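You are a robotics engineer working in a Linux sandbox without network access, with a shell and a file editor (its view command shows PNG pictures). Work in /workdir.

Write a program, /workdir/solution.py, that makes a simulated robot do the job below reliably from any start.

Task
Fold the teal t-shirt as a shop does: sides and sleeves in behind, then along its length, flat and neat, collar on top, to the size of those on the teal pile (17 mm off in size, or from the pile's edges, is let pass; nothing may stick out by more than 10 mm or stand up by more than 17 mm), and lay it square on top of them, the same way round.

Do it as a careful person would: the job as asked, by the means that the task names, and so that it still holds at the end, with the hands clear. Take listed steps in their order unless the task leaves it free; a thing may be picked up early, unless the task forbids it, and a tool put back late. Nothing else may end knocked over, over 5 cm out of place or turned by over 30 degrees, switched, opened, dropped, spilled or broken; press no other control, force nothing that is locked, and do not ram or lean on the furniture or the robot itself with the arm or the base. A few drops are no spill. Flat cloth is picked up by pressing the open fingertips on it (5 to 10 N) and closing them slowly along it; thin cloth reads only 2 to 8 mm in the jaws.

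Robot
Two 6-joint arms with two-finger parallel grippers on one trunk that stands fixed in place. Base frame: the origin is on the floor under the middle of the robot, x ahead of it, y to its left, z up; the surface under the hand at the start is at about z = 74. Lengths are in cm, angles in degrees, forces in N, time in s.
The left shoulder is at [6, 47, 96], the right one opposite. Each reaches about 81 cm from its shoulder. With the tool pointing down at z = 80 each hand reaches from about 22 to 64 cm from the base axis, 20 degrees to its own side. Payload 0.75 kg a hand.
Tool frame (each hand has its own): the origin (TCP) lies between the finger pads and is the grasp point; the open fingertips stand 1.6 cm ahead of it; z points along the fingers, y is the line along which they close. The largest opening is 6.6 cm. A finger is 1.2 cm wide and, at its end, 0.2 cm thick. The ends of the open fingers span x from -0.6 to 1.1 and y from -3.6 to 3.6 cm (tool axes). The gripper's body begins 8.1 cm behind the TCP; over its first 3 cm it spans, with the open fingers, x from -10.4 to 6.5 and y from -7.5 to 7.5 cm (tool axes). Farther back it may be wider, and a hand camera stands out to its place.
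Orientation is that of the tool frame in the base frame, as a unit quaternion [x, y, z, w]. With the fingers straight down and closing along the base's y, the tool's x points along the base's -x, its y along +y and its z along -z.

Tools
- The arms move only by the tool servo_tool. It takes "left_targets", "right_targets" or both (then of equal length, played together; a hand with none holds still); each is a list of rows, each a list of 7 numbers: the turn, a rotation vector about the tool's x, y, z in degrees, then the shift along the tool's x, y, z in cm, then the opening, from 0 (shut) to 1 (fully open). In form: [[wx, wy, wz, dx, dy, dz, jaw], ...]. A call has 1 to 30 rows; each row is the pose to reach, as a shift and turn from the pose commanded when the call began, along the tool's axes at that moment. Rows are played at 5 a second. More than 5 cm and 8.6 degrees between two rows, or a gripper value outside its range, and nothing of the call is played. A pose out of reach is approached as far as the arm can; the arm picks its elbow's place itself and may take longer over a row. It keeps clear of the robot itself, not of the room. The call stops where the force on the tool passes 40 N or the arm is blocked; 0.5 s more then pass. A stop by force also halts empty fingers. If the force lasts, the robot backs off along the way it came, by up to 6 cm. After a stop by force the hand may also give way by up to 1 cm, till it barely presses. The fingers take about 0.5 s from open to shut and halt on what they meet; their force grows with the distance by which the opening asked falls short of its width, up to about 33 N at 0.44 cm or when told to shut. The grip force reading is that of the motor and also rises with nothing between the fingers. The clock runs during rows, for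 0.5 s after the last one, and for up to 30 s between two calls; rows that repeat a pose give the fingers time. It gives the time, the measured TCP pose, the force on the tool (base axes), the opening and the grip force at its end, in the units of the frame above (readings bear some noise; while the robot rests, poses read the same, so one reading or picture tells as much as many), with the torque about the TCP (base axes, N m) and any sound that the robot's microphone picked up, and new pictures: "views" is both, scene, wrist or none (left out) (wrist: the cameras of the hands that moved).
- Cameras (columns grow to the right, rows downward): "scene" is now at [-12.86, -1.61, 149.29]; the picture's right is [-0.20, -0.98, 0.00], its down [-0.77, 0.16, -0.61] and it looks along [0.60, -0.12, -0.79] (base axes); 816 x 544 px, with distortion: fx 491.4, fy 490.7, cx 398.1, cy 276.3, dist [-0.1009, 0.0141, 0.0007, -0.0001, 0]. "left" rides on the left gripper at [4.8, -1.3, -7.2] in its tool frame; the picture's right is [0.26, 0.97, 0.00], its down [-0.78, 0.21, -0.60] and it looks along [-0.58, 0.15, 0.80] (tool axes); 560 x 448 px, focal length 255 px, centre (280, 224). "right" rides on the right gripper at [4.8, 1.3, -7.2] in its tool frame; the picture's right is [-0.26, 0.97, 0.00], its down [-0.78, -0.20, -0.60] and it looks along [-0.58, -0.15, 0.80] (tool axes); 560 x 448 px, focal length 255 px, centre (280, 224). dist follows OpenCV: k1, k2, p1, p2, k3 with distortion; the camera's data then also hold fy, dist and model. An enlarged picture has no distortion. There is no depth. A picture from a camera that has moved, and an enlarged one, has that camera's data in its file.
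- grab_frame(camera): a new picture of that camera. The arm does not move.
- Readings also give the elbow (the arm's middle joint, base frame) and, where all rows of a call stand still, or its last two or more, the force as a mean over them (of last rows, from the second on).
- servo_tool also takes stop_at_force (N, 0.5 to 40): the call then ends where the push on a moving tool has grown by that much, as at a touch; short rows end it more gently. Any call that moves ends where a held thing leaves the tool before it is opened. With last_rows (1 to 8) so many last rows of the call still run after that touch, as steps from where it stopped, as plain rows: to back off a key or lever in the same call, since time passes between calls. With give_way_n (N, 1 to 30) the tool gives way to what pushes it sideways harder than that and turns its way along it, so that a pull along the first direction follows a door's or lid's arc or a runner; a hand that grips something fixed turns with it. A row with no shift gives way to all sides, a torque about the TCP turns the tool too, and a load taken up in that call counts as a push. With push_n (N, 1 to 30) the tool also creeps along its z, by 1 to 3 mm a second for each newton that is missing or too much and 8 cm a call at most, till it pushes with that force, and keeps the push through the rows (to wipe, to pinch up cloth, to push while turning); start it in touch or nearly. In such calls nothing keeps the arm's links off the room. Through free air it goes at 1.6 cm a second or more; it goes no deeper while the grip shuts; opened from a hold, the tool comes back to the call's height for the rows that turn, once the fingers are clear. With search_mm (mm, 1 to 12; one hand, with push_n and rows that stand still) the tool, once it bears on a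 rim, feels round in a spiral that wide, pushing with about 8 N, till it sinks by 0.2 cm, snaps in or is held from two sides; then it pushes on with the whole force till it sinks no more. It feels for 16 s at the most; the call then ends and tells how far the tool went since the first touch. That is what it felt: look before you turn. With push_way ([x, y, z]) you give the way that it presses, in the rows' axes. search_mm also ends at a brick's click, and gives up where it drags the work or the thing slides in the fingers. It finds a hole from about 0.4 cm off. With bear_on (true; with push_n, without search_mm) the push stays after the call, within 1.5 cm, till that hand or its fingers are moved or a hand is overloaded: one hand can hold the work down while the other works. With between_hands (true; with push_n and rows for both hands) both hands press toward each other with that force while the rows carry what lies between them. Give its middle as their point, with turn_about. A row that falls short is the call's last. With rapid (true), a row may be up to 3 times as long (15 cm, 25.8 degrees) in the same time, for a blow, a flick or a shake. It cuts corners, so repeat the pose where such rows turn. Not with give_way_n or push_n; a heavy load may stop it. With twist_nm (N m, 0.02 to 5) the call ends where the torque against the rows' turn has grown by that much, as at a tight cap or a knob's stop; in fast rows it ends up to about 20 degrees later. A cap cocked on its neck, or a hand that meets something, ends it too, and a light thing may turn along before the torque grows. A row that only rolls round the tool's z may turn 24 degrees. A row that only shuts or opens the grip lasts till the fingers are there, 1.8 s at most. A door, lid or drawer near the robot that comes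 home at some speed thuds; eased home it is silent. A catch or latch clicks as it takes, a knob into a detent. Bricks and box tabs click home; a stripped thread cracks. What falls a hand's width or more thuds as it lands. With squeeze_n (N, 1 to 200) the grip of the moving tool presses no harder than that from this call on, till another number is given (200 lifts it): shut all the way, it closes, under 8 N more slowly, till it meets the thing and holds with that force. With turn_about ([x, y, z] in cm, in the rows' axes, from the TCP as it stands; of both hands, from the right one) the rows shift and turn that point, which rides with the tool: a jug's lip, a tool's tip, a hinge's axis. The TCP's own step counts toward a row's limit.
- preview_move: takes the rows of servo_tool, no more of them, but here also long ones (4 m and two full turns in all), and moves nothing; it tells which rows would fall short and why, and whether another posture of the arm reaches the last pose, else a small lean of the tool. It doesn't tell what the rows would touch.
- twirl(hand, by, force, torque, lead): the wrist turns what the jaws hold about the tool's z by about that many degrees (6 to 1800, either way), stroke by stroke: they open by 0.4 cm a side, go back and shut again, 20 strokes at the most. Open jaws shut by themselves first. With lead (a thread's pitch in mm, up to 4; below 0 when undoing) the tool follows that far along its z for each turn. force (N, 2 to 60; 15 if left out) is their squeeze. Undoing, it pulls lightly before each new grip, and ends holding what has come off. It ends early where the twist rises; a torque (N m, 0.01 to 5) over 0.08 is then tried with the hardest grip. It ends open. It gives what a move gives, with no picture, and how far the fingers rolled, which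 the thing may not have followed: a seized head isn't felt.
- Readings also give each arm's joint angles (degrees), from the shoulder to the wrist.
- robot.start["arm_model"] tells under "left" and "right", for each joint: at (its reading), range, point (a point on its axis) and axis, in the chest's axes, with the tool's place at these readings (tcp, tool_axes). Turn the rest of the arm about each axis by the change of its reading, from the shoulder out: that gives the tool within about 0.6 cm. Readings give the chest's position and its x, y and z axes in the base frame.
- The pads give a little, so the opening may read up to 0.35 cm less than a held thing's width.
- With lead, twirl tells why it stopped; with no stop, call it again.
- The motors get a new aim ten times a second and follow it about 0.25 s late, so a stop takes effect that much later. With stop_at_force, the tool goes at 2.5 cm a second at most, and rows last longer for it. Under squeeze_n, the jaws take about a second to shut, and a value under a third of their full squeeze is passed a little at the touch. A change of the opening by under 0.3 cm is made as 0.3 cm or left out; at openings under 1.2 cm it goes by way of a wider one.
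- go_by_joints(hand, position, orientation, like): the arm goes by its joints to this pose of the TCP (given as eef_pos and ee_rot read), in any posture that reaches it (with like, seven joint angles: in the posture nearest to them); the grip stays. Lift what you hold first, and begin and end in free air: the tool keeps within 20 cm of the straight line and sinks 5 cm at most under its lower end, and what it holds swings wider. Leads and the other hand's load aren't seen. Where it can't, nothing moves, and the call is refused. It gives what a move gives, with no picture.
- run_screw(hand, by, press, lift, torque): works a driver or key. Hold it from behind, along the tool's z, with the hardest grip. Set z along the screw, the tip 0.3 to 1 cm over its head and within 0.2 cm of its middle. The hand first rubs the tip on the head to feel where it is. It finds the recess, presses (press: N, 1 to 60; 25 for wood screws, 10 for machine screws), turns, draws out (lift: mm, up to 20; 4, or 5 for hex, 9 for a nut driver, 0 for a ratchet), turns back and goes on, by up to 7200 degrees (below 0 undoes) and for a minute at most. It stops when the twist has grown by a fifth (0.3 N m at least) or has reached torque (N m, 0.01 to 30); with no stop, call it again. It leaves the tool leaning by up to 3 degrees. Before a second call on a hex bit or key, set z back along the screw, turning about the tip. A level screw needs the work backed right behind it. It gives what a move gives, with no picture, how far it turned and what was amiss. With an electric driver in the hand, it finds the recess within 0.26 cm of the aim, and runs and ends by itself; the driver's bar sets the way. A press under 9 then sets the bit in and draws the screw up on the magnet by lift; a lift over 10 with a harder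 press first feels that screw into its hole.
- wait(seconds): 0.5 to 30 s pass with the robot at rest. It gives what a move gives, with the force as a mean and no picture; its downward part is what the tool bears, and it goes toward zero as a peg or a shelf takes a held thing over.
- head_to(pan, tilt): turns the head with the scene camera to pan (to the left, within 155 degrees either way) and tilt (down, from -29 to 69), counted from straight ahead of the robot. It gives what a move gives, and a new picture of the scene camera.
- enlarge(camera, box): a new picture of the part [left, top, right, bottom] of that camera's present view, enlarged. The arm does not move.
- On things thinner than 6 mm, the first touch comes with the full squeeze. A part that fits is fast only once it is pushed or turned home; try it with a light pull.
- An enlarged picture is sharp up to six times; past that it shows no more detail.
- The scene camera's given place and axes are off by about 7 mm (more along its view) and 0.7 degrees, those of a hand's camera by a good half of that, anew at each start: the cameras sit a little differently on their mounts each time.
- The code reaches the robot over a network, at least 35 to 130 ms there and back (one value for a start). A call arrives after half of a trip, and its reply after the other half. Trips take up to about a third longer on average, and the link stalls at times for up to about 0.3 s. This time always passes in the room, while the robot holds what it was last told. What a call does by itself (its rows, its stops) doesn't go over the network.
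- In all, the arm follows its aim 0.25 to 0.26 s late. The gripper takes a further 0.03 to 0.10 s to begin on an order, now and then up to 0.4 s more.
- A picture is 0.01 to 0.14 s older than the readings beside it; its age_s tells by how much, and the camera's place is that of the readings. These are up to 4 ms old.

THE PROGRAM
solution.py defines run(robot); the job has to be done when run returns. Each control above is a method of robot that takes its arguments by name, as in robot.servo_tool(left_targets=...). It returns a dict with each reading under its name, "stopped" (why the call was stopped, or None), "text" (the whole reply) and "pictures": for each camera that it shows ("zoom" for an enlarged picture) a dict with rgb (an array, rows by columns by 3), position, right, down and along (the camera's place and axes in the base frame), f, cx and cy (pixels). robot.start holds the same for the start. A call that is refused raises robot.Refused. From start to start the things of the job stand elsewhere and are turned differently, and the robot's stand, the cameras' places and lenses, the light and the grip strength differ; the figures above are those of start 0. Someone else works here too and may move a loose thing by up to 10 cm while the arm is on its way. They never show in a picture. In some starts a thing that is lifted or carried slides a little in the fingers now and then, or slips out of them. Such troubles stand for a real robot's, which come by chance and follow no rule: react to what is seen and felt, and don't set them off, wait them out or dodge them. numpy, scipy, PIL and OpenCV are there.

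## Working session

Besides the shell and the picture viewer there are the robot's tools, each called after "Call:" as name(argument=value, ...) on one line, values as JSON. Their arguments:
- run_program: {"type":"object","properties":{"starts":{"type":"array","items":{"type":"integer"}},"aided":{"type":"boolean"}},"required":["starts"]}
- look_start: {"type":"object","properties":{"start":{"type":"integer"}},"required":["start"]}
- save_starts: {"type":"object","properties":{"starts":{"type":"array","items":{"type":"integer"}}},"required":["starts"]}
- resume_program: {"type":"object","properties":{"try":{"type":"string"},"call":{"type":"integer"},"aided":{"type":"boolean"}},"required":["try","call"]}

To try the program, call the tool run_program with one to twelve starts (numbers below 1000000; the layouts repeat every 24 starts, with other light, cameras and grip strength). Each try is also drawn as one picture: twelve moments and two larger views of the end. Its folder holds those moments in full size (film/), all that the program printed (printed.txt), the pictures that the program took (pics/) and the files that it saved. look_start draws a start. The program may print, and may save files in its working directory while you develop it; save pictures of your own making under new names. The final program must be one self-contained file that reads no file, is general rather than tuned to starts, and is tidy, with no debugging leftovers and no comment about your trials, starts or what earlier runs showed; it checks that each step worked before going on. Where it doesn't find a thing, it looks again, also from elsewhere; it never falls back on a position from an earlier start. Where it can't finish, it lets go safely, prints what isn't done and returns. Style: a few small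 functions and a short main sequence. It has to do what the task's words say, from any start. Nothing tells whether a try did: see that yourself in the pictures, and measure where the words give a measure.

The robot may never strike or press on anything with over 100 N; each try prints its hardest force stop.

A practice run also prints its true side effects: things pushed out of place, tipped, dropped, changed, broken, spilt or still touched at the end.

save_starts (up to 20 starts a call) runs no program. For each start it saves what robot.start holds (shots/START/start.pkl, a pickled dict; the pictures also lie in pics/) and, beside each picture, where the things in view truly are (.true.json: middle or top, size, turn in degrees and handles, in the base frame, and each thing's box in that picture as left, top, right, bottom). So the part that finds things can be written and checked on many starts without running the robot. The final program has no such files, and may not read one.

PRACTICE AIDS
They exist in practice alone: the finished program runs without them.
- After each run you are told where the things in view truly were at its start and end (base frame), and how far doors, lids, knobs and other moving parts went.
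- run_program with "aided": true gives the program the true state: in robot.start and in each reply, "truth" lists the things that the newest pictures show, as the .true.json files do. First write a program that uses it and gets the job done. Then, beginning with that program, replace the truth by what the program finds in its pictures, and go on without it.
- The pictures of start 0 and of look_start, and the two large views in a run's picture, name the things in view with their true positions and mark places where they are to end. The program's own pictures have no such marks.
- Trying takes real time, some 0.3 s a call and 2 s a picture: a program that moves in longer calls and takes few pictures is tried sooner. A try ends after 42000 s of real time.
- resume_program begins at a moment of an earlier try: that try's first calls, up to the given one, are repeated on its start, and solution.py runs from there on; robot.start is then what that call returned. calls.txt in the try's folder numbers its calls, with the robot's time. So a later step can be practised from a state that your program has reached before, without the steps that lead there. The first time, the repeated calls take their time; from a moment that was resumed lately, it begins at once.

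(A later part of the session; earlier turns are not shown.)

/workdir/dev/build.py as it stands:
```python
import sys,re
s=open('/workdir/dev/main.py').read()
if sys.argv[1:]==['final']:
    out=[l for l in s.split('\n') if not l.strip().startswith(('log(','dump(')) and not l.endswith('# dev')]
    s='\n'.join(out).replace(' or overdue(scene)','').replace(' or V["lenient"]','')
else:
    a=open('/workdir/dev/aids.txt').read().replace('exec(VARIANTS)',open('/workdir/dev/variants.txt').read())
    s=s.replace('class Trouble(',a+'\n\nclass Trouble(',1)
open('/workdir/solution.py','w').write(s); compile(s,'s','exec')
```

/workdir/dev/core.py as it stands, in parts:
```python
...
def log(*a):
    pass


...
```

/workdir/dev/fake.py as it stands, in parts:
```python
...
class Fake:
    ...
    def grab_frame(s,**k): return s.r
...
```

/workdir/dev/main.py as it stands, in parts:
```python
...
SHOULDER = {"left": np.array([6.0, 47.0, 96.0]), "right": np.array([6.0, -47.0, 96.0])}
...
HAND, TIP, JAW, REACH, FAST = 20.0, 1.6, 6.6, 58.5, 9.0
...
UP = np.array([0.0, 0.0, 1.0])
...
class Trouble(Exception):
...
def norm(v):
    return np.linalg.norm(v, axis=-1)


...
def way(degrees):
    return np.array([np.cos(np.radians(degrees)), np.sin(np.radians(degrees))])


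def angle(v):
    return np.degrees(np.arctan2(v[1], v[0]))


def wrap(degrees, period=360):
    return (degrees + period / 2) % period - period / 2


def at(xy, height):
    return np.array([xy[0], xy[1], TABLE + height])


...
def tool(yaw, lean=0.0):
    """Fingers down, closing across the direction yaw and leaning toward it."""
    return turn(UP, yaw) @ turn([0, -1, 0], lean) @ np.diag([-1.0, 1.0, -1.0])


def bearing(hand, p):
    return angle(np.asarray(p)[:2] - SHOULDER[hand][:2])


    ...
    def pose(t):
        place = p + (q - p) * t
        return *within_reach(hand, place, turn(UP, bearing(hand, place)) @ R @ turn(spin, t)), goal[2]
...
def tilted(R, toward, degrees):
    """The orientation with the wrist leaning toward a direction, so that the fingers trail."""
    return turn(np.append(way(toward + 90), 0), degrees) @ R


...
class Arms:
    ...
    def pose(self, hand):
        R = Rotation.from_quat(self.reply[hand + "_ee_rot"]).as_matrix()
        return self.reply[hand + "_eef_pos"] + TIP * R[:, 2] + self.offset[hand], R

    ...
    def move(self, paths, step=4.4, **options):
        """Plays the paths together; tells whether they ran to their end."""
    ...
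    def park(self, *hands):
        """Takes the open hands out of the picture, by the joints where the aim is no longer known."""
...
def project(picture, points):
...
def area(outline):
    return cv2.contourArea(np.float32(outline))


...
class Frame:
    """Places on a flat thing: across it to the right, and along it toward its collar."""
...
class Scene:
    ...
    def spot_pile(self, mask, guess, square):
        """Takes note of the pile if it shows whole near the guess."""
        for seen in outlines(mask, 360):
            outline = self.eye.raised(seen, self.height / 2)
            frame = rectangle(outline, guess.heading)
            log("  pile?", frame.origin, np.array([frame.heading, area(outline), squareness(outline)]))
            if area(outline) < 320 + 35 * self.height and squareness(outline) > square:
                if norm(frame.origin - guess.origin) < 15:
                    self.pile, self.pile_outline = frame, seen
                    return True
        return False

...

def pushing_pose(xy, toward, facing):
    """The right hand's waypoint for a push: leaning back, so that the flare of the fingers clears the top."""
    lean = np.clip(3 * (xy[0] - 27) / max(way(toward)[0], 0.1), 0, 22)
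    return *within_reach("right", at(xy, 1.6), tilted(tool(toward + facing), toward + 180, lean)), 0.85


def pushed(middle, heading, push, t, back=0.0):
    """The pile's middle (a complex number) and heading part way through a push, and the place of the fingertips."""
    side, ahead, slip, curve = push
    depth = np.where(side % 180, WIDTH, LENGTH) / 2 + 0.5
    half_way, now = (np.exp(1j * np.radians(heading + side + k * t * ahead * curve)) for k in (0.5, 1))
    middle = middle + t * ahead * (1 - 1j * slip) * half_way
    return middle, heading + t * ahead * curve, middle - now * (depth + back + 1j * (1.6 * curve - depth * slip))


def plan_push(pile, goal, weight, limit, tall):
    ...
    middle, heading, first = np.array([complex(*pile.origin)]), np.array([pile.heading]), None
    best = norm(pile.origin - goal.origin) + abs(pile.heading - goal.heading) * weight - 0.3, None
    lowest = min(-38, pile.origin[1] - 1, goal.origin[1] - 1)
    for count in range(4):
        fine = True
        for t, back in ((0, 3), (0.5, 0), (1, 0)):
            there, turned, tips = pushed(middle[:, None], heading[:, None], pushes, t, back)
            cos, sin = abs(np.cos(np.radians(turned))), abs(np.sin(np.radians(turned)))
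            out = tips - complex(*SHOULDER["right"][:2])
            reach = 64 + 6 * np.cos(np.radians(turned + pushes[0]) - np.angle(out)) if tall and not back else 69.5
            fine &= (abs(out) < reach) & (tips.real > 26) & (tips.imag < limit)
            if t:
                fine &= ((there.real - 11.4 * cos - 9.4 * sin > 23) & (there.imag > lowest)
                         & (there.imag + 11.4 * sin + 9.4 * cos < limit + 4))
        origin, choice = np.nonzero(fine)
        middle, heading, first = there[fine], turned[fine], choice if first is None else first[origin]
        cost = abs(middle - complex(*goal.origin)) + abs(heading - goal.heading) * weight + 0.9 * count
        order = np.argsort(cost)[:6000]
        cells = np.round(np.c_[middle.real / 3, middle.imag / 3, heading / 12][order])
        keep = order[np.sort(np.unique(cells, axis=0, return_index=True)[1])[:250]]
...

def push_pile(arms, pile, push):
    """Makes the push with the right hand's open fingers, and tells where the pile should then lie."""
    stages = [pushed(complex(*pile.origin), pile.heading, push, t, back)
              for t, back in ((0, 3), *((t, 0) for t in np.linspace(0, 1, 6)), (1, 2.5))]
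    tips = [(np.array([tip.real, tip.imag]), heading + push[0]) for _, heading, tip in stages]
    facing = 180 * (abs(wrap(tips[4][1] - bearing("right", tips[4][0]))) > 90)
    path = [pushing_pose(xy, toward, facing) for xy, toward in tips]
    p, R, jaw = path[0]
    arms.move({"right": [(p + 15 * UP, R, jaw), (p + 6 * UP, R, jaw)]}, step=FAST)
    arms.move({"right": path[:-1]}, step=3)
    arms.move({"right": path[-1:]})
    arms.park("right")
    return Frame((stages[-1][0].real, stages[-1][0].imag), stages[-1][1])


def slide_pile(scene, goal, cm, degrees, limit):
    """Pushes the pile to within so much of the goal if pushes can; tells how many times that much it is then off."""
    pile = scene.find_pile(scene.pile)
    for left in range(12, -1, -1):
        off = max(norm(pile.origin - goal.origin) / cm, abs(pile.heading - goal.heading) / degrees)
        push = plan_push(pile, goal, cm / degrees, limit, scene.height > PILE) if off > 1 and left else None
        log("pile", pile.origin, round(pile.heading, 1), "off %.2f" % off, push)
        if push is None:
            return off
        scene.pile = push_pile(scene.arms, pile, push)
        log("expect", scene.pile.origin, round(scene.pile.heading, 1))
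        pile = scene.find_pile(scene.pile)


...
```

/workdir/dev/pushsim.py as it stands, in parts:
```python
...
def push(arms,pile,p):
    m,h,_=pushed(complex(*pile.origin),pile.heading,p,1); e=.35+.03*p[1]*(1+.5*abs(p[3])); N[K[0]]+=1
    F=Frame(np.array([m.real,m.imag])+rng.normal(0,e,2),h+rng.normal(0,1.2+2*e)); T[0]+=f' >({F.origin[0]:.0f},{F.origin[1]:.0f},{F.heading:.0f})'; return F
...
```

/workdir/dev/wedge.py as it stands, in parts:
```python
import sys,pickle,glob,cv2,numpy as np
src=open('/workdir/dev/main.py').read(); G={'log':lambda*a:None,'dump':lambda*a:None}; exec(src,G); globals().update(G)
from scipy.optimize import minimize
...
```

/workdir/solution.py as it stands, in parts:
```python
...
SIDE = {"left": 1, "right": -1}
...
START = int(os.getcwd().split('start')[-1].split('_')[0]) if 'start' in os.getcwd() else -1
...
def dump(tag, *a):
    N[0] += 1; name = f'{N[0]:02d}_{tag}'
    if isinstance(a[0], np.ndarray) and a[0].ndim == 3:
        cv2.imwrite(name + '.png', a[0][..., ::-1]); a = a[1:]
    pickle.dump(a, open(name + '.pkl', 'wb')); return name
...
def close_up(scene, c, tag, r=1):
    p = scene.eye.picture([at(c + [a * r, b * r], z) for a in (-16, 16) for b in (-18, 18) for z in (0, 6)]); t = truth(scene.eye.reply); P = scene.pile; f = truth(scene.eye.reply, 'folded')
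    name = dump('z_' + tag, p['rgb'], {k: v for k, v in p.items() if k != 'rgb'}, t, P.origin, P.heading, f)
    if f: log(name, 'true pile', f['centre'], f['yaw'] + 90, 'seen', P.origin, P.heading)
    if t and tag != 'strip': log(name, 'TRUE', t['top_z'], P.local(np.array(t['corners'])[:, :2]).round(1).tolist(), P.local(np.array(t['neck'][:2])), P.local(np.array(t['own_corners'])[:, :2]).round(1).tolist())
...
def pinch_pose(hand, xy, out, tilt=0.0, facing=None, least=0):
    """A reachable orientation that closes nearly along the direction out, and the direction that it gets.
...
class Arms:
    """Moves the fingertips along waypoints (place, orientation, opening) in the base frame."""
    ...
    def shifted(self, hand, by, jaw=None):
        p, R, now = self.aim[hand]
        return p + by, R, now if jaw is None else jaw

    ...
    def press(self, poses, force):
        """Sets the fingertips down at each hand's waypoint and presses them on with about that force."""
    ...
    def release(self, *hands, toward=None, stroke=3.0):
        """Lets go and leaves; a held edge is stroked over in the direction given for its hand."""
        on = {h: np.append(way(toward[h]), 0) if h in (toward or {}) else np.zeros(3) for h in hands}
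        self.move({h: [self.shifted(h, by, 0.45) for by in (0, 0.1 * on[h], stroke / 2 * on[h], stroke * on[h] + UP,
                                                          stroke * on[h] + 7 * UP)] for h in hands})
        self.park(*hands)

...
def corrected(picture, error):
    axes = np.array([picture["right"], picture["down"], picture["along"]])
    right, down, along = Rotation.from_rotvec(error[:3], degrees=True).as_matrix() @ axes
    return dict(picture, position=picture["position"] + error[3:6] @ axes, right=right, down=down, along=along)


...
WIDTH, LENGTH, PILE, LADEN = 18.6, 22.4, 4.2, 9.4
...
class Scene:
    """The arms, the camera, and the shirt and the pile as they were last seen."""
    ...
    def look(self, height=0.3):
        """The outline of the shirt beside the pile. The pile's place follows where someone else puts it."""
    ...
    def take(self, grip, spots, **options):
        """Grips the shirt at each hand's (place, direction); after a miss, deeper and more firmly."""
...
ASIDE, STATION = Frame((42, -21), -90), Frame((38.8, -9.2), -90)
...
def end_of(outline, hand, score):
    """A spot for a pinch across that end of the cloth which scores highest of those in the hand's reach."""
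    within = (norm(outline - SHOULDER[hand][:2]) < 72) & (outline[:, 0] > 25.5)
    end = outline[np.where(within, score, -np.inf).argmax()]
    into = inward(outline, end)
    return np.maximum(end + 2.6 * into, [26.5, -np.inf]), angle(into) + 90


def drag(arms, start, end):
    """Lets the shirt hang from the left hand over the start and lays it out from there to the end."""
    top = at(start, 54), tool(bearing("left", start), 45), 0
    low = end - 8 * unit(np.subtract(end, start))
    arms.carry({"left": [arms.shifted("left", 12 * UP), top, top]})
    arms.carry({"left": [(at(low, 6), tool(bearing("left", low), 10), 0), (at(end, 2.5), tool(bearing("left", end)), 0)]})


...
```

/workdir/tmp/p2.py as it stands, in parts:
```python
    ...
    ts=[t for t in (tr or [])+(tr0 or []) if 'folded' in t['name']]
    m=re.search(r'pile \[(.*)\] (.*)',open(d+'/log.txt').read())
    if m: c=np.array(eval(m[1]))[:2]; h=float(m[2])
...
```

```bash
cd /workdir; cat > dev/pushlog.py <<'E'
import sys,re,numpy as np
src=open('/workdir/dev/main.py').read(); G={'log':lambda*a:None,'dump':lambda*a:None}; exec(src,G); globals().update(G)
num=lambda s:[float(x) for x in re.findall(r'-?\d+\.?\d*',s)]
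for d in sys.argv[1:]:
    L=open(d+'/log.txt').read().split('\n'); print('==',d); last=None
    for i,l in enumerate(L):
        if 'pile?' in l: 
            v=num(l.split('pile?')[1])
            if v[4]>0.8: last=v
        m=re.search(r'\] pile \[(.*?)\] (\S+) off (\S+) \[(.*)\]',l)
        if m:
            o=num(m[1]); h=float(m[2]); push=num(m[4]); j=next(k for k in range(i,len(L)) if 'expect' in L[k] or k==len(L)-1)
            ts=[x for x in L[i:j] if x.startswith('  t=')]
            ex=num(L[j].split('expect')[1]) if 'expect' in L[j] else None
            aft=[num(x.split('pile?')[1]) for x in L[j:j+4] if 'pile?' in x]; aft=min(aft,key=lambda v:norm(np.subtract(v[:2],ex[:2]))) if aft and ex else None
            leans=[]
            for t in (0,.5,1):
                _,hh,tip=pushed(complex(*o),h,push,t); p,R,_=pushing_pose(np.array([tip.real,tip.imag]),hh+push[0],0); leans.append(round(np.degrees(np.arcsin(R[:2,2]@way(hh+push[0])))))
            ez=[num(re.search(r'e\[(.*?)\]',x)[1])[2] for x in ts[:2]]; F=num(re.search(r'F\[(.*?)\]',ts[1])[1])
            print(np.round(o,0),h,push,'lean',leans,'ez',ez,'F',F,'area',last and round(last[3]),'->',aft and round(aft[3]),'err',aft and np.round(np.subtract(aft[:3],ex),1))
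E
python3 dev/pushlog.py runs/027_start{62,64,65,66,67,68,69,70,71,74}
```

```text
== runs/027_start62
[ 45. -25.] -14.9 [90.0, 14.0, -0.15, -2.7] lean [22, 22, 22] ez [0.7, 0.6] F [-4.0, -4.0, 4.0] area 402 -> 422 err [-1.  -2.2 -2.2]
[ 50. -15.] -54.9 [0.0, 7.0, 0.0, -2.7] lean [19, 16, 14] ez [0.4, 0.9] F [-2.0, 5.0, 8.0] area 422 -> 445 err [0.1 1.4 4.2]
[ 53. -20.] -69.6 [270.0, 9.0, 0.0, -2.7] lean [-13, 4, 21] ez [0.2, 0.4] F [4.0, 2.0, 3.0] area 445 -> 409 err [ 0.9  1.5 -9.9]
[ 45. -19.] -103.8 [90.0, 7.0, 0.15, -1.4] lean [22, 22, 22] ez [1.1, 0.9] F [-6.0, -3.0, 6.0] area 409 -> 442 err [-1.3  0.4  1.1]
[ 50. -22.] -112.5 [90.0, 1.5, 0.15, -1.4] lean [22, 22, 22] ez [1.0, 0.6] F [-5.0, -4.0, 4.0] area 442 -> 441 err [-0.8  0.5 -0.9]
[ 50. -23.] -115.5 [270.0, 9.0, 0.0, 2.7] lean [8, 10, 15] ez [0.3, 0.4] F [-9.0, -5.0, 3.0] area 441 -> 416 err [ 0.1  0.2 -3.1]
[ 42. -20.] -94.3 [180.0, 11.0, -0.15, 0.6] lean [22, 22, 22] ez [0.1, -0.1] F [-4.0, -5.0, 7.0] area 416 -> 403 err [ 1.3  0.5 -5.9]
[42. -9.] -93.6 [270.0, 2.7, -0.15, 1.4] lean [4, 5, 7] ez [-1.0, -0.9] F [-1.0, -1.0, 1.0] area 403 -> 402 err [-0.7  0.6 -2.5]
[39. -8.] -93.0 [0.0, 23.0, 0.0, 2.7] lean [3, 22, 22] ez [-0.7, -1.3] F [2.0, 4.0, -3.0] area 518 -> 548 err [0.1 3.1 0. ]
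[ 50. -25.] -30.9 [180.0, 5.5, 0.0, 2.7] lean [10, 10, 12] ez [-0.8, -1.0] F [2.0, 0.0, 0.0] area 548 -> 711 err [ 1.3  0.3 -4.4]
== runs/027_start64
[ 40. -28.] 6.8 [90.0, 18.0, -0.15, -2.7] lean [22, 22, 22] ez [0.3, 0.5] F [-3.0, -2.0, 3.0] area 347 -> 354 err [ 1.6 -1.9 -1.1]
[ 45. -12.] -42.9 [0.0, 9.0, -0.15, -2.7] lean [22, 21, 18] ez [1.0, 1.0] F [-7.0, -5.0, 7.0] area 354 -> 464 err [-0.2  2.2 13.8]
[ 51. -17.] -53.4 [0.0, 2.7, -0.15, -2.7] lean [21, 20, 20] ez [0.5, 1.0] F [-8.0, -1.0, 9.0] area 464 -> 463 err [-0.2  1.3  5.1]
[ 52. -17.] -55.6 [270.0, 11.0, 0.0, -2.7] lean [-18, 0, 21] ez [0.1, 0.3] F [-10.0, -4.0, 1.0] area 463 -> 451 err [ 4.1  1.6 -1.2]
[ 46. -19.] -86.5 [270.0, 4.0, 0.0, -1.4] lean [8, 14, 20] ez [0.1, 0.3] F [-8.0, -4.0, 1.0] area 463 -> 454 err [4.4 0.7 0.7]
[ 47. -19.] -91.4 [0.0, 2.7, 0.15, 0.6] lean [11, 14, 17] ez [0.8, 0.8] F [-6.0, -5.0, 4.0] area 463 -> 454 err [0.7 2.1 0.1]
[ 47. -19.] -89.7 [270.0, 5.5, -0.15, 0.0] lean [5, 11, 18] ez [0.5, 0.7] F [-2.0, -1.0, 1.0] area 463 -> 452 err [ 4.5  1.  -4.3]
[ 46. -19.] -94.0 [90.0, 7.0, 0.15, 2.7] lean [22, 22, 22] ez [1.0, 0.5] F [-6.0, -2.0, 6.0] area 463 -> 458 err [ 0.9 -0.8  0. ]
[ 54. -20.] -75.1 [270.0, 11.0, 0.15, -1.4] lean [-13, 4, 20] ez [0.1, 0.3] F [-2.0, -2.0, 2.0] area 458 -> 460 err [ 5.3  1.8 -1.3]
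[ 48. -18.] -91.8 [0.0, 2.7, 0.15, 0.6] lean [9, 12, 14] ez [0.2, 1.0] F [1.0, 4.0, 5.0] area 460 -> 459 err [0.7 1.1 0.2]
[ 48. -20.] -90.0 [270.0, 5.5, -0.15, 0.0] lean [3, 9, 16] ez [0.8, 0.7] F [9.0, 3.0, 7.0] area 459 -> 457 err [ 2.2  1.5 -5.2]
[ 45. -19.] -95.2 [270.0, 2.7, -0.15, 1.4] lean [9, 11, 13] ez [0.2, 0.1] F [-1.0, -1.0, 2.0] area 457 -> 455 err [-0.9  0.9 -9.9]
[ 41. -19.] -100.6 [180.0, 5.5, 0.15, 1.4] lean [22, 22, 22] ez [0.6, 0.5] F [-6.0, -3.0, 5.0] area 455 -> 403 err [-0.4 -1.9 -0.5]
[ 42. -15.] -93.4 [0.0, 23.0, 0.15, 2.7] lean [13, 22, 22] ez [0.5, 0.6] F [2.0, 4.0, 11.0] area 403 -> 488 err [ -4.7   4.4 -24.2]
== runs/027_start65
[ 48. -25.] -14.7 [90.0, 11.0, -0.15, -2.7] lean [22, 22, 22] ez [0.9, 0.4] F [-3.0, -3.0, 3.0] area 406 -> 414 err [ 0.4 -0.3 -1.4]
[ 52. -15.] -45.8 [270.0, 14.0, 0.0, -2.7] lean [-20, 1, 22] ez [0.4, -0.1] F [9.0, 4.0, 5.0] area 414 -> 396 err [-0.2 -0.1 -0.8]
[ 39. -21.] -84.4 [180.0, 11.0, 0.0, -0.6] lean [22, 22, 22] ez [0.4, 0.1] F [-2.0, -4.0, 7.0] area 396 -> 392 err [-0.6  0.1  2.7]
[ 39. -10.] -90.0 [0.0, 23.0, 0.0, 2.7] lean [11, 22, 22] ez [-0.0, -1.2] F [2.0, 4.0, -2.0] area 496 -> 557 err [0.4 2.1 1.3]
[ 51. -28.] -26.6 [180.0, 4.0, 0.15, 2.7] lean [8, 9, 10] ez [-0.9, -1.2] F [12.0, 0.0, 5.0] area 496 -> 554 err [-2.1  1.3  2.5]
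== runs/027_start66
[ 52. -18.] -11.7 [180.0, 18.0, 0.0, -2.7] lean [0, 22, 22] ez [0.1, 0.6] F [8.0, -1.0, 12.0] area 392 -> 434 err [ 2.5 -1.6 -1.7]
[40. -9.] -62.0 [0.0, 7.0, 0.0, -2.7] lean [13, 12, 11] ez [0.6, 0.5] F [2.0, 11.0, 8.0] area 434 -> 414 err [0.2 1.8 3.5]
[ 43. -14.] -77.4 [0.0, 9.0, 0.15, -1.4] lean [11, 15, 20] ez [0.5, 0.7] F [1.0, 1.0, 2.0] area 414 -> 450 err [ 1.6  3.6 10.5]
[ 44. -19.] -79.5 [180.0, 11.0, 0.15, -0.6] lean [22, 22, 22] ez [0.7, 0.8] F [-4.0, -3.0, 5.0] area 765 -> 441 err [-1.  -2.6  3.6]
[ 43. -11.] -82.5 [270.0, 4.0, 0.0, -1.4] lean [3, 9, 15] ez [0.4, 0.7] F [7.0, 3.0, 5.0] area 441 -> 445 err [ 1.5  0.5 -1.9]
[ 41. -10.] -90.0 [270.0, 1.5, 0.15, 0.0] lean [11, 13, 14] ez [0.2, 0.5] F [-7.0, -7.0, 1.0] area 445 -> 449 err [-0.5 -0.2 -8.8]
[ 39. -10.] -98.7 [90.0, 14.0, 0.0, 0.0] lean [6, 22, 22] ez [0.8, 0.7] F [-5.0, -5.0, 5.0] area 449 -> 548 err [-4.1  1.8 11.2]
== runs/027_start67
[ 44. -30.] -11.1 [0.0, 14.0, 0.0, -1.4] lean [18, 22, 22] ez [0.9, 1.0] F [-9.0, -1.0, 10.0] area 412 -> 472 err [-2.1  2.5  1. ]
[ 55. -32.] -29.3 [180.0, 23.0, 0.0, -2.7] lean [9, 22, 22] ez [-0.1, -0.3] F [6.0, 1.0, -1.0] area 467 -> 486 err [-0.8  2.2  3.1]
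== runs/027_start68
[ 40. -40.] 0.0 [90.0, 23.0, -0.15, -2.7] lean [22, 22, 22] ez [0.7, 0.5] F [-3.0, -4.0, 4.0] area 416 -> 428 err [ -0.4  -4.1 -12.4]
[ 49. -23.] -74.5 [270.0, 7.0, 0.0, -2.7] lean [1, 14, 22] ez [0.7, 0.6] F [14.0, 4.0, 9.0] area 428 -> 417 err [0.4 0.3 1. ]
[ 42. -23.] -92.4 [270.0, 1.5, 0.15, 1.4] lean [20, 21, 22] ez [-0.4, -0.8] F [13.0, 4.0, 7.0] area 417 -> 419 err [-0.1 -0.3 -5.9]
[ 41. -23.] -96.2 [180.0, 14.0, -0.15, 0.6] lean [22, 22, 22] ez [0.4, -0.6] F [-5.0, -3.0, 2.0] area 419 -> 417 err [1.2 1.6 0.1]
[40. -8.] -87.7 [90.0, 4.0, 0.15, -0.6] lean [10, 16, 22] ez [0.2, -0.3] F [-2.0, -1.0, 2.0] area 417 -> 427 err [-0.7  0.2 -0.7]
[44. -8.] -90.8 [270.0, 5.5, -0.15, 0.0] lean [0, 6, 11] ez [-1.1, -0.6] F [-7.0, -6.0, 1.0] area 427 -> 413 err [-0.7  1.  -7.3]
[37. -8.] -98.1 [180.0, 1.5, 0.15, 2.7] lean [22, 22, 22] ez [-0.2, -0.5] F [-4.0, -4.0, 1.0] area 413 -> 410 err [-0.2  1.3 -1.9]
[38. -5.] -95.9 [0.0, 23.0, 0.15, 2.7] lean [-5, 22, 22] ez [-0.7, -1.2] F [3.0, 5.0, -1.0] area 410 -> 938 err [-10.9  16.8 -18. ]
== runs/027_start69
[ 42. -46.] -28.6 [90.0, 11.0, 0.0, -2.7] lean [22, 22, 22] ez [0.7, 0.2] F [-4.0, -1.0, 4.0] area 405 -> 413 err [-0.2 -1.1 -4.1]
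[ 49. -39.] -62.4 [180.0, 18.0, -0.15, -1.4] lean [22, 22, 22] ez [0.5, -0.4] F [7.0, -1.0, 2.0] area 413 -> 419 err [ 1.1  1.  -2.4]
[ 43. -21.] -90.0 [180.0, 11.0, 0.15, 0.0] lean [22, 22, 22] ez [0.7, 0.9] F [-6.0, -7.0, 10.0] area 419 -> 470 err [ 0.1 -2.  -0.6]
[ 44. -12.] -90.0 [270.0, 5.5, 0.15, 0.0] lean [6, 11, 16] ez [0.5, 0.5] F [-5.0, -4.0, 3.0] area 467 -> 456 err [ 0.6  0.1 -5.1]
[ 39. -11.] -95.1 [180.0, 2.7, -0.15, 1.4] lean [22, 22, 22] ez [0.7, 0.8] F [-5.0, -6.0, 7.0] area 456 -> 474 err [ 0.2 -2.1 -2.2]
== runs/027_start70
[ 52. -19.] 30.3 [270.0, 18.0, -0.15, -2.7] lean [21, 15, 12] ez [0.6, 1.1] F [-6.0, 0.0, 6.0] area 368 -> 437 err [0.2 4.8 1.8]
[ 56. -32.] -16.5 [180.0, 23.0, -0.15, -2.7] lean [-4, 22, 22] ez [0.0, 1.3] F [2.0, -1.0, 2.0] area 437 -> 405 err [ 0.4 -2.   6.8]
[ 39. -19.] -71.8 [0.0, 11.0, -0.15, -2.7] lean [22, 22, 22] ez [-0.6, -1.5] F [3.0, 5.0, -1.0] area 405 -> 393 err [-0.7 -0.2 -0.7]
[ 40. -30.] -102.2 [180.0, 9.0, 0.0, 1.4] lean [22, 22, 22] ez [0.2, -0.1] F [-4.0, -2.0, 2.0] area 393 -> 399 err [-0.1 -0.6 -7. ]
[ 41. -22.] -96.6 [180.0, 7.0, -0.15, 1.4] lean [22, 22, 22] ez [0.2, -0.1] F [-5.0, -4.0, 6.0] area 399 -> 403 err [ 1.4 -1.1 -5.2]
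[ 42. -16.] -92.0 [180.0, 7.0, -0.15, 0.6] lean [22, 22, 22] ez [0.0, -0.4] F [-4.0, -2.0, 1.0] area 403 -> 406 err [ 1.  -1.1 -7.4]
[ 42. -10.] -95.2 [270.0, 2.7, 0.15, 1.4] lean [10, 11, 12] ez [-0.8, -0.9] F [-3.0, -2.0, 0.0] area 406 -> 409 err [-1.1  0.9 -9.3]
[38. -9.] -100.7 [90.0, 2.7, 0.15, -1.4] lean [6, 11, 15] ez [0.3, 0.0] F [-5.0, -4.0, 7.0] area 409 -> 464 err [ 0.7 -1.1 -0.4]
[ 41. -11.] -104.9 [90.0, 11.0, -0.15, 1.4] lean [12, 22, 22] ez [0.1, 0.3] F [-8.0, -2.0, 12.0] area 464 -> 527 err [-0.3  0.1  0. ]
== runs/027_start71
[ 42. -24.] -29.7 [0.0, 14.0, 0.15, -0.6] lean [21, 22, 22] ez [1.0, 0.9] F [-6.0, -1.0, 10.0] area 392 -> 497 err [-2.3  3.7  0.1]
== runs/027_start74
[ 40. -22.] -6.5 [270.0, 14.0, -0.15, 0.6] lean [22, 22, 22] ez [1.1, -0.9] F [5.0, 5.0, -3.0] area 390 -> 398 err [-0.8 -0.3 -1.2]
[ 41. -37.] 0.7 [90.0, 23.0, 0.0, -2.7] lean [22, 22, 22] ez [0.6, 0.5] F [-3.0, -4.0, 2.0] area 398 -> 421 err [-1.4 -1.6 -3.3]
[ 51. -18.] -64.7 [270.0, 9.0, 0.0, -2.7] lean [-11, 5, 22] ez [0.3, 0.7] F [-6.0, -2.0, 4.0] area 421 -> 395 err [ 2.5  1.2 -8.6]
[ 45. -19.] -97.7 [0.0, 18.0, 0.0, 2.7] lean [17, 22, 22] ez [0.6, -0.6] F [3.0, 4.0, -4.0] area 395 -> 407 err [  0.2   0.6 -13.1]
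[ 50. -36.] -62.2 [90.0, 5.5, -0.15, 1.4] lean [22, 22, 22] ez [0.6, 0.3] F [-5.0, -1.0, 4.0] area 407 -> 417 err [ 0.1 -0.3  0.7]
[ 54. -33.] -53.8 [180.0, 18.0, 0.15, 2.7] lean [16, 14, 18] ez [-0.0, -0.1] F [3.0, 2.0, 1.0] area 417 -> 389 err [ -0.5   0.9 -16.2]
```

```bash
cd /workdir; cat dev/pushsim.py; cat dev/dry.py | head -80; ls shots | tr '\n' ' '
```

```text
import sys,os; os.chdir('/workdir/tmp'); sys.path.insert(0,'/workdir'); import solution as S; from solution import *
L="0 (39.9,-35.2,-13) 1 (39.6,-25.3,7) 2 (39.5,-22.3,-6) 3 (48.8,-43,-21) 4 (46.4,-31.4,1) 5 (41.8,-29.6,-23) 6 (56.6,-19.8,14) 7 (37,-35.1,3) 8 (40.5,-30.1,-18) 9 (43,-29.7,31) 10 (52.2,-20.1,-14) 11 (39.5,-34.3,26) 12 (49,-25.5,-12) 13 (55.5,-23.8,-12) 14 (44.9,-25.2,-14) 15 (54.7,-14.6,-28) 16 (40.8,-31.3,6) 17 (47.5,-25.6,-14) 18 (52.2,-17.7,-12) 19 (43.9,-29.7,-11) 20 (41,-39.8,1) 21 (42.4,-45.6,-28) 22 (52.6,-20.5,31) 23 (41.6,-23.8,-30)".split()
rng=np.random.default_rng(int(sys.argv[1])); T=['']; N=np.zeros(3); K=[0]; S.log=lambda *a:0
class Sc:
    arms=None
    def find_pile(s,g): return g
def push(arms,pile,p):
    m,h,_=pushed(complex(*pile.origin),pile.heading,p,1); e=.35+.03*p[1]*(1+.5*abs(p[3])); N[K[0]]+=1
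    F=Frame(np.array([m.real,m.imag])+rng.normal(0,e,2),h+rng.normal(0,1.2+2*e)); T[0]+=f' >({F.origin[0]:.0f},{F.origin[1]:.0f},{F.heading:.0f})'; return F
S.push_pile=push; ends=[]; offs=[]
for k,v in zip(L[::2],L[1::2]):
    v=eval(v); s=Sc(); s.pile=home=Frame(v[:2],v[2]); s.height=PILE; T[0]=f'{k} {v}'; K[0]=0
    a=slide_pile(s,ASIDE,3.3,12,7); T[0]+=f' [{a:.1f}];'; K[0]=1; slide_pile(s,ASIDE,4,12,-1); b=slide_pile(s,STATION,1.6,4.5,2); T[0]+=f' [{b:.1f}]|'; ends.append([*s.pile.origin,s.pile.heading]); s.height=LADEN; K[0]=2
    c=slide_pile(s,home,2.8,15,20); T[0]+=f' [{c:.1f}]'; offs.append((a,b,c))
    if len(sys.argv)>2 or max(a,b,c)>1.2: print(T[0])
print(N/24,np.min(ends,0),np.max(ends,0),np.max(offs,0))
import sys,os,numpy as np,pickle,re,inspect,cv2,glob
n=int(sys.argv[1]); os.makedirs(f'/workdir/tmp/dry_start{n}',exist_ok=True); os.chdir(f'/workdir/tmp/dry_start{n}'); sys.path[:0]=['/workdir','/workdir/dev']
import solution as S,fake
from solution import *
S.find_fingertips=lambda p,t: project(p,t); S.close_up=lambda *a:0; S.dump=lambda t,*a:t
SRC=sys.argv[3] if len(sys.argv)>3 else '015_start50'
def ld(k): f=glob.glob(f'/workdir/runs/{SRC}/??_{k}.pkl')[0]; return cv2.imread(f[:-3]+'png')[...,::-1],pickle.load(open(f,'rb'))[0]
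FOLDED=np.array([(0,-1.15),(2.8,-.75),(4.95,0),(5.8,-.9),(8.85,-1.9),(9,-21.8),(0,-21.8)]); CAM=np.array([-12.,0,149])
r=fake.Fake(n%24); W={'pile':Frame((54.7,-14.6),-28) if n%2 else Frame((41.6,-35),20),'flat':0,'spread':0,'top':4.2}
rng=np.random.default_rng(n); push=S.push_pile
def push_pile(a,p,q):
    F=push(a,p,q); W['pile']=Frame(F.origin+rng.normal(0,.6,2),F.heading+rng.normal(0,2)); return F
S.push_pile=push_pile
def views(eye):
    st=[f.function for f in inspect.stack()]; im=np.full((740,1360,3),180,'u1'); src=None; F=None
    if 'fold_shirt' not in st and 'slide_pile' not in st: k='start'
    elif 'make_room' in st: k='cigar' if W.get('cig') else 'start'; W['cig']=1
    elif 'spread' in st: k=['held','diag'][W['spread']%2]; W['spread']+=1
    elif 'fold_sides' in st: k=['flip','oneside','strip'][min(W['flat'],2)]; W['flat']+=1
    else: k='strip'
    v,o=ld(k)
    if k=='strip' and 'fold_sides' not in st:
        s=Strip(o,85); P=W['pile']; F=Frame(STATION(.3,-17-s.length),90)
        if 'draw_hem_onto_pile' in st: F=Frame(P(0,-45),P.heading+180)
        if 'fold_collar_over' in st: F=Frame(P(0,-S.OVERHANG),P.heading+180)
        o=F(s.local)
        if 'line_up' in st or 'draw_hem_onto_pile' in st or 'fold_collar_over' in st: im[filled(o)]=(40,130,125)
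        else: W['top']=7.5
    else: m=filled(o,.5); im[m]=v[m]
    for z in np.linspace(0,W['top'],8):
        p=W['pile'](.94*(along(FOLDED,.2)[0]+[0,10.9])); im[filled(CAM[:2]+(p-CAM[:2])*74.7/(75-z))]=(40,130,125)
    eye.reply={}; yield im
S.Eye.views=views
def hook(name,top):
    f=getattr(S,name)
    def g(*a): r.box=W['pile']; r.top=top; f(*a); r.box=None
    setattr(S,name,g)
hook('draw_hem_onto_pile',4.5); hook('fold_collar_over',6.3); hook('pat_fold',6.3)
for h in SHOULDER: r.r[h+'_ft_force']=[0,0,9]
S.ATTEMPTS=1; S.run(r); L=open('log.txt').read().split('\n'); k=[i for i,l in enumerate(L) if sys.argv[2] in l][0]
print('\n'.join(re.sub(r' e\[.*?\]| [FT]\[.*?\]| g\d+','',l)[:170] for l in L[k:] if 'pile?' not in l))
0 1 10 11 12 13 14 15 16 17 18 19 2 20 21 22 23 24 25 26 27 3 4 48 49 5 6 7 8 9 
```

```bash
cd /workdir; python3 -c "
import pickle,glob
a=pickle.load(open('runs/027_start65/02_start.pkl','rb'))
for t in a[3] or []: print('zoom',t)
for t in a[4] or []: print('start',t)
for f in sorted(glob.glob('runs/027_start65/*.pkl'))[2:]:
    a=pickle.load(open(f,'rb')); print(f[-22:],a[-1])
"; cat runs/027_start65/printed.txt; cat runs/027_start65/pics/*_scene.json | head -5 | cut -c1-600; ls runs/027_start65/pics | grep -c true
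```

```text
zoom {'name': 'teal t-shirt', 'centre': [46.7, 12.3, 76.2], 'corners': [[35.5, 12.1, 75.5], [45.7, 2.8, 75.6], [57.7, 13.9, 75.0], [42.9, 24.6, 74.5]], 'top_z': 80.5, 'own_corners': [[41.4, 10.7, 74.3], [47.2, 12.8, 74.2], [49.1, 5.7, 74.1], [44.0, 24.3, 74.1]], 'lies_open': 0.22, 'neck': [51.8, 15.1, 74.2]}
start {'name': 'teal t-shirt', 'centre': [46.7, 12.3, 76.2], 'corners': [[35.5, 12.1, 75.5], [45.7, 2.8, 75.6], [57.7, 13.9, 75.0], [42.9, 24.6, 74.5]], 'top_z': 80.5, 'own_corners': [[41.4, 10.7, 74.3], [47.2, 12.8, 74.2], [49.1, 5.7, 74.1], [44.0, 24.3, 74.1]], 'lies_open': 0.22, 'neck': [51.8, 15.1, 74.2]}
start {'name': 'folded teal t-shirt', 'centre': [47.5, -25.6, 77.1], 'size': [18.9, 22.9, 2.1], 'yaw': -104.0, 'tilt': 0, 'foot_top_z': [76.1, 78.2]}
start {'name': 'folded teal t-shirt', 'centre': [48.5, -25.6, 75.0], 'size': [18.9, 22.9, 2.1], 'yaw': -107.0, 'tilt': 0, 'foot_top_z': [73.8, 76.2]}
art65/03_make_room.pkl None
art65/04_make_room.pkl None
art65/05_make_room.pkl None
_start65/06_spread.pkl None
_start65/07_spread.pkl {'name': 'folded teal t-shirt', 'centre': [38.5, -21.6, 77.1], 'size': [18.9, 22.9, 2.1], 'yaw': -174.0, 'tilt': 0, 'foot_top_z': [76.1, 78.2]}
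rt65/08_fold_sides.pkl None
rt65/09_fold_sides.pkl None
rt65/10_fold_sides.pkl None
start65/11_z_strip.pkl None
start65/12_line_up.pkl None
art65/13_z_station.pkl None
draw_hem_onto_pile.pkl {'name': 'folded teal t-shirt', 'centre': [37.4, -10.6, 77.1], 'size': [18.9, 22.9, 2.1], 'yaw': -178.0, 'tilt': 0, 'foot_top_z': [76.1, 78.2]}
5_fold_collar_over.pkl None
start65/16_z_drawn.pkl None
65/17_check_result.pkl None
_start65/18_z_laid.pkl None
65/19_check_result.pkl None
_start65/20_z_laid.pkl None
027_start65/21_run.pkl None
_start65/22_z_laid.pkl None
The shirt lies folded on the pile.
{"position": [-12.64, 3.46, 150.44], "right": [0.3939, -0.9192, 0.0], "down": [-0.6416, -0.2749, -0.7161], "along": [0.6582, 0.282, -0.698], "f": 437.6, "cx": 398.1, "cy": 276.3, "fy": 437.0, "dist": [-0.1009, 0.0141, 0.0007, -0.0001, 0], "model": "radial", "age_s": 0.111}{"position": [-12.47, 0.01, 149.59], "right": [0.0009, -1.0, 0.0], "down": [-0.7656, -0.0007, -0.6433], "along": [0.6433, 0.0006, -0.7656], "f": 437.6, "cx": 398.1, "cy": 276.3, "fy": 437.0, "dist": [-0.1009, 0.0141, 0.0007, -0.0001, 0], "model": "radial", "age_s": 0.1}
0
```

```bash
cd /workdir; python3 - <<'E'
s=open('dev/main.py').read()
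a=s.index('def pushing_pose'); b=s.index('def pushed(')
s=s[:a]+'''def pushing_pose(xy, toward, facing):
    """The right hand's waypoint for a push low on the pile: both fingertips square to it, the wrist well behind."""
    best = np.clip(3 * (xy[0] - 27) / max(way(toward)[0], 0.1), 0, 18)
    lean, roll = (a.ravel() for a in np.meshgrid(np.arange(-36, 37, 2), np.arange(-24, 25)))
    wrist = xy + (HAND + TIP) * np.sin(np.radians(np.c_[-lean, roll * way(lean)[0]])) @ [way(toward), way(toward + 90)]
    short = np.maximum(norm(wrist - SHOULDER["right"][:2]) - REACH + 0.4, 0)
    k = np.argmin(abs(lean - best) + 3 * abs(roll) + 100 * short)
    R = tilted(tilted(tool(toward + facing), toward + 180, lean[k]), toward + 90, roll[k])
    return at(xy, 0.5 + 2.8 * abs(R[2, 1]) + 0.6 * abs(R[2, 0])), R, 0.85


'''+s[b:]
s=s.replace('''            out = tips - complex(*SHOULDER["right"][:2])
            reach = 64 + 6 * np.cos(np.radians(turned + pushes[0]) - np.angle(out)) if tall and not back else 69.5
            fine &= (abs(out) < reach) & (tips.real > 26) & (tips.imag < limit)
''','''            out = (tips - complex(*SHOULDER["right"][:2])) * np.exp(-1j * np.radians(turned + pushes[0]))
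            over = 3 if tall and not back else 10
            wrist = out - np.clip(out.real, -over, 11) - 1j * np.clip(out.imag, -4.5, 4.5)
            fine &= (abs(wrist) < REACH - 0.4) & (tips.real > 26) & (tips.imag < limit)
''')
a=s.index('def push_pile('); b=s.index('def slide_pile(')
s=s[:a]+'''def push_pile(arms, pile, push):
    """Makes the push with the right hand's open fingers, and tells where the pile should then lie."""
    stages = [pushed(complex(*pile.origin), pile.heading, push, t, back)
              for t, back in ((0, 3.5), (0, 1.2), *((t, 0) for t in np.linspace(0, 1, 6)), (1, 2.5))]
    tips = [(np.array([tip.real, tip.imag]), heading + push[0]) for _, heading, tip in stages]
    facing = 180 * (abs(wrap(tips[5][1] - bearing("right", tips[5][0]))) > 90)
    path = [pushing_pose(xy, toward, facing) for xy, toward in tips]
    p, R, jaw = path[0]
    arms.move({"right": [(p + 16 * UP, R, jaw), (p + 7 * UP, R, jaw)]}, step=FAST)
    arms.move({"right": path[:2]}, step=3)
    lag = np.clip(arms.pose("right")[0] - path[1][0], -1, 1)
    arms.move({"right": [(p - lag, R, jaw) for p, R, jaw in path[2:-1]]}, step=3)
    log("push end", arms.pose("right")[0] - path[-2][0], Rotation.from_matrix(arms.pose("right")[1] @ path[-2][1].T).as_rotvec(degrees=True))
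    arms.move({"right": path[-1:]})
    arms.park("right")
    return Frame((stages[-1][0].real, stages[-1][0].imag), stages[-1][1])


'''+s[b:]
s=s.replace("area(outline) < 320 + 35 * self.height","area(outline) < 370 + 35 * self.height")
open('dev/main.py','w').write(s)
s=open('dev/dry.py').read()
s=s.replace("S.find_fingertips=lambda p,t: project(p,t)","S.find_fingers=lambda p,t,R: (1,*project(p,t))")
open('dev/dry.py','w').write(s)
E
python3 dev/build.py; time python3 dev/pushsim.py 1 v
```

```text
0 (39.9, -35.2, -13) >(48,-22,-50) >(39,-13,-64) >(43,-26,-82) >(42,-20,-88) [0.2]; >(40,-9,-90) [0.8]| >(50,-31,-29) >(48,-38,-19) >(39,-34,-11) [0.4]
1 (39.6, -25.3, 7) >(38,-10,-42) >(46,-21,-79) >(43,-22,-91) [0.6]; >(37,-23,-90) >(39,-10,-89) [0.7]| >(51,-32,-30) >(53,-29,-31) >(39,-26,5) [0.2]
2 (39.5, -22.3, -6) >(39,-30,-29) >(48,-20,-69) >(40,-23,-90) [0.8]; >(38,-9,-91) [0.6]| >(46,-31,-34) >(37,-26,-11) >(39,-21,-10) [0.4]
3 (48.8, -43, -21) >(52,-35,-41) >(40,-19,-88) [0.8]; >(40,-12,-92) >(39,-10,-88) [0.4]| >(52,-32,-32) >(50,-42,-19) [0.4]
4 (46.4, -31.4, 1) >(57,-32,-27) >(44,-14,-90) >(43,-20,-95) [0.4]; >(42,-9,-92) >(39,-10,-89) [0.3]| >(48,-30,-20) >(49,-21,-12) >(48,-35,5) >(47,-36,3) >(46,-32,-1) [0.1]
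5 (41.8, -29.6, -23) >(56,-35,-29) >(44,-20,-104) >(43,-23,-92) [0.8]; >(41,-9,-94) >(39,-9,-89) [0.3]| >(47,-30,-28) >(42,-28,-23) [0.5]
6 (56.6, -19.8, 14) >(53,-39,-39) >(45,-24,-88) >(45,-21,-91) [0.9]; >(43,-10,-88) >(40,-9,-93) [0.6]| >(49,-30,-22) >(53,-13,-5) >(54,-19,13) >(54,-20,16) [1.0]
7 (37, -35.1, 3) >(46,-9,-58) >(51,-23,-96) >(42,-21,-90) [0.1]; >(41,-9,-92) >(39,-9,-87) [0.7]| >(50,-30,-30) >(49,-35,-14) >(37,-35,-3) [0.4]
8 (40.5, -30.1, -18) >(53,-18,-61) >(43,-23,-91) [0.8]; >(35,-22,-109) >(40,-10,-83) >(42,-10,-87) >(39,-10,-93) [0.7]| >(54,-32,-33) >(41,-27,-14) >(40,-30,-20) [0.2]
9 (43, -29.7, 31) >(39,-7,-33) >(49,-23,-78) >(41,-23,-90) [0.5]; >(39,-10,-88) [0.4]| >(39,-19,-75) >(56,-36,-23) >(39,-33,19) >(47,-29,22) >(44,-30,33) [0.3]
10 (52.2, -20.1, -14) >(35,-6,-65) >(38,-12,-66) >(42,-20,-91) [0.2]; >(41,-10,-89) >(39,-10,-90) [0.6]| >(40,-1,-79) >(53,-24,-23) >(51,-30,-19) >(52,-20,-16) [0.1]
11 (39.5, -34.3, 26) >(40,-11,-49) >(50,-21,-81) >(45,-21,-93) [1.0]; >(45,-10,-94) >(39,-9,-93) [0.7]| >(48,-31,-34) >(56,-34,-8) >(56,-27,4) >(39,-30,12) >(40,-33,22) [0.5]
12 (49, -25.5, -12) >(61,-33,-33) >(48,-19,-83) >(48,-22,-86) >(43,-21,-86) [0.3]; >(44,-11,-94) >(39,-11,-91) [0.8]| >(44,-29,-29) >(46,-25,-15) [1.0]
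13 (55.5, -23.8, -12) >(36,-13,-79) >(40,-31,-87) >(43,-17,-94) >(42,-21,-91) [0.1]; >(41,-20,-95) >(41,-9,-87) >(38,-9,-90) [0.6]| >(51,-29,-32) >(54,-30,-21) >(54,-23,-10) [0.7]
14 (44.9, -25.2, -14) >(54,-30,-24) >(37,-11,-59) >(42,-20,-91) [0.2]; >(41,-20,-87) >(39,-10,-86) [0.8]| >(54,-25,-33) >(45,-20,-13) >(44,-26,-11) [0.5]
15 (54.7, -14.6, -28) >(45,-8,-57) >(51,-17,-61) >(40,-22,-91) [0.6]; >(39,-10,-93) [0.8]| >(42,-32,-61) >(50,-25,-38) >(55,-15,-33) [0.4]
16 (40.8, -31.3, 6) >(49,-12,-59) >(40,-14,-88) >(42,-20,-87) [0.2]; >(41,-10,-100) >(39,-10,-94) [0.8]| >(41,-26,-41) >(51,-11,-30) >(49,-9,-27) >(42,-30,4) [0.5]
17 (47.5, -25.6, -14) >(61,-34,-33) >(49,-18,-83) >(43,-19,-88) [0.7]; >(41,-8,-88) >(38,-9,-91) [0.7]| >(45,-28,-22) >(48,-21,-4) >(48,-25,-10) [0.3]
18 (52.2, -17.7, -12) >(40,-13,-50) >(46,-36,-83) >(43,-16,-93) >(43,-20,-91) [0.5]; >(46,-8,-92) >(39,-9,-92) [0.5]| >(46,-30,-28) >(52,-14,-22) >(51,-17,-11) [0.3]
19 (43.9, -29.7, -11) >(46,-20,-37) >(38,-12,-64) >(41,-18,-88) [0.9]; >(40,-9,-89) [0.7]| >(48,-32,-26) >(43,-29,-10) [0.2]
20 (41, -39.8, 1) >(52,-19,-72) >(45,-21,-95) [1.0]; >(49,-11,-98) >(37,-8,-94) [1.3]| >(46,-28,-30) >(49,-25,-40) >(40,-38,-3) [0.8]
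21 (42.4, -45.6, -28) >(51,-37,-41) >(42,-19,-87) [0.5]; >(40,-23,-85) >(38,-12,-87) >(37,-10,-94) >(37,-9,-89) [0.9]| >(37,-21,-94) >(48,-40,-26) >(46,-39,-30) >(43,-45,-23) [0.3]
22 (52.6, -20.5, 31) >(50,-13,19) >(51,-38,-46) >(44,-33,-56) >(47,-31,-59) >(43,-21,-92) [0.2]; >(42,-9,-89) >(39,-9,-91) [0.3]| >(51,-31,-39) >(56,-15,2) >(59,-26,25) >(48,-11,13) >(53,-21,28) [0.2]
23 (41.6, -23.8, -30) >(56,-37,-43) >(48,-23,-104) >(42,-21,-97) [0.6]; >(39,-21,-93) >(38,-12,-95) >(39,-9,-94) [0.9]| >(44,-10,-86) >(55,-30,-15) >(45,-26,-34) >(41,-23,-32) [0.3]
[3.08 2.04 3.38] [ 37.4  -10.52 -94.19] [ 39.97  -7.6  -86.32] [0.98 1.29 0.98]
real	0m36.426s
user	0m34.093s
sys	0m2.460s
```

```bash
cd /workdir; cat > dev/t_push.txt <<'E'


def slabs(robot):
    t = [x for x in robot.grab_frame(camera='scene').get('truth', []) if 'folded' in x['name']]
    return np.array([[*x['centre'][:2], wrap(x['yaw'] + 90)] for x in sorted(t, key=lambda x: -x['centre'][2])])


def run(robot):
    arms = Arms(robot); arms.park(*SIDE); scene = Scene(robot, arms)
    find = scene.find_pile
    def find_pile(guess):
        try: return find(guess)
        finally:
            s = slabs(robot); log('SLABS', s.tolist(), 'seen', scene.pile.origin, round(scene.pile.heading, 1))
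            dump('pile', scene.pile_outline, s, corrected(scene.eye.scene, scene.eye.error)['position'], arms.offset)
    scene.find_pile = find_pile
    try:
        outline = scene.look()
        scene.take(arms.pinch, {"left": end_of(outline, "left", -norm(outline - SHOULDER["left"][:2]))})
        drag(arms, (66, 45), (31, 28)); arms.release('left'); scene.look()
        for k in range(2):
            log('RES aside', slide_pile(scene, ASIDE, 3.3, 12, 7))
            close_up(scene, scene.pile.origin, 'aside', .9)
            slide_pile(scene, ASIDE, 4, 12, -1)
            log('RES station', slide_pile(scene, STATION, 1.6, 4.5, 2))
            close_up(scene, scene.pile.origin, 'station', .9)
            log('RES home', slide_pile(scene, scene.home, 2.8, 15, 20))
        if START % 3 == 0:
            p = scene.pile; R, _ = pinch_pose('right', p.origin, p.heading)
            arms.press({'right': (at(p.origin, PILE + .3), R, .8)}, 12)
            arms.move({'right': [arms.shifted('right', np.array([0, -4., 0]))]}, step=2)
            arms.move({'right': [arms.shifted('right', 7 * UP)]}); arms.park('right'); log('TOPSLIDE'); scene.find_pile(p)
    except Trouble as t:
        log('TROUBLE', t); print(t)
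E
python3 dev/build.py; cp solution.py tmp/fallback.py; cat dev/t_push.txt >> solution.py; python3 -c "import solution"; rm -f log.txt
```

```text
(no output)
```

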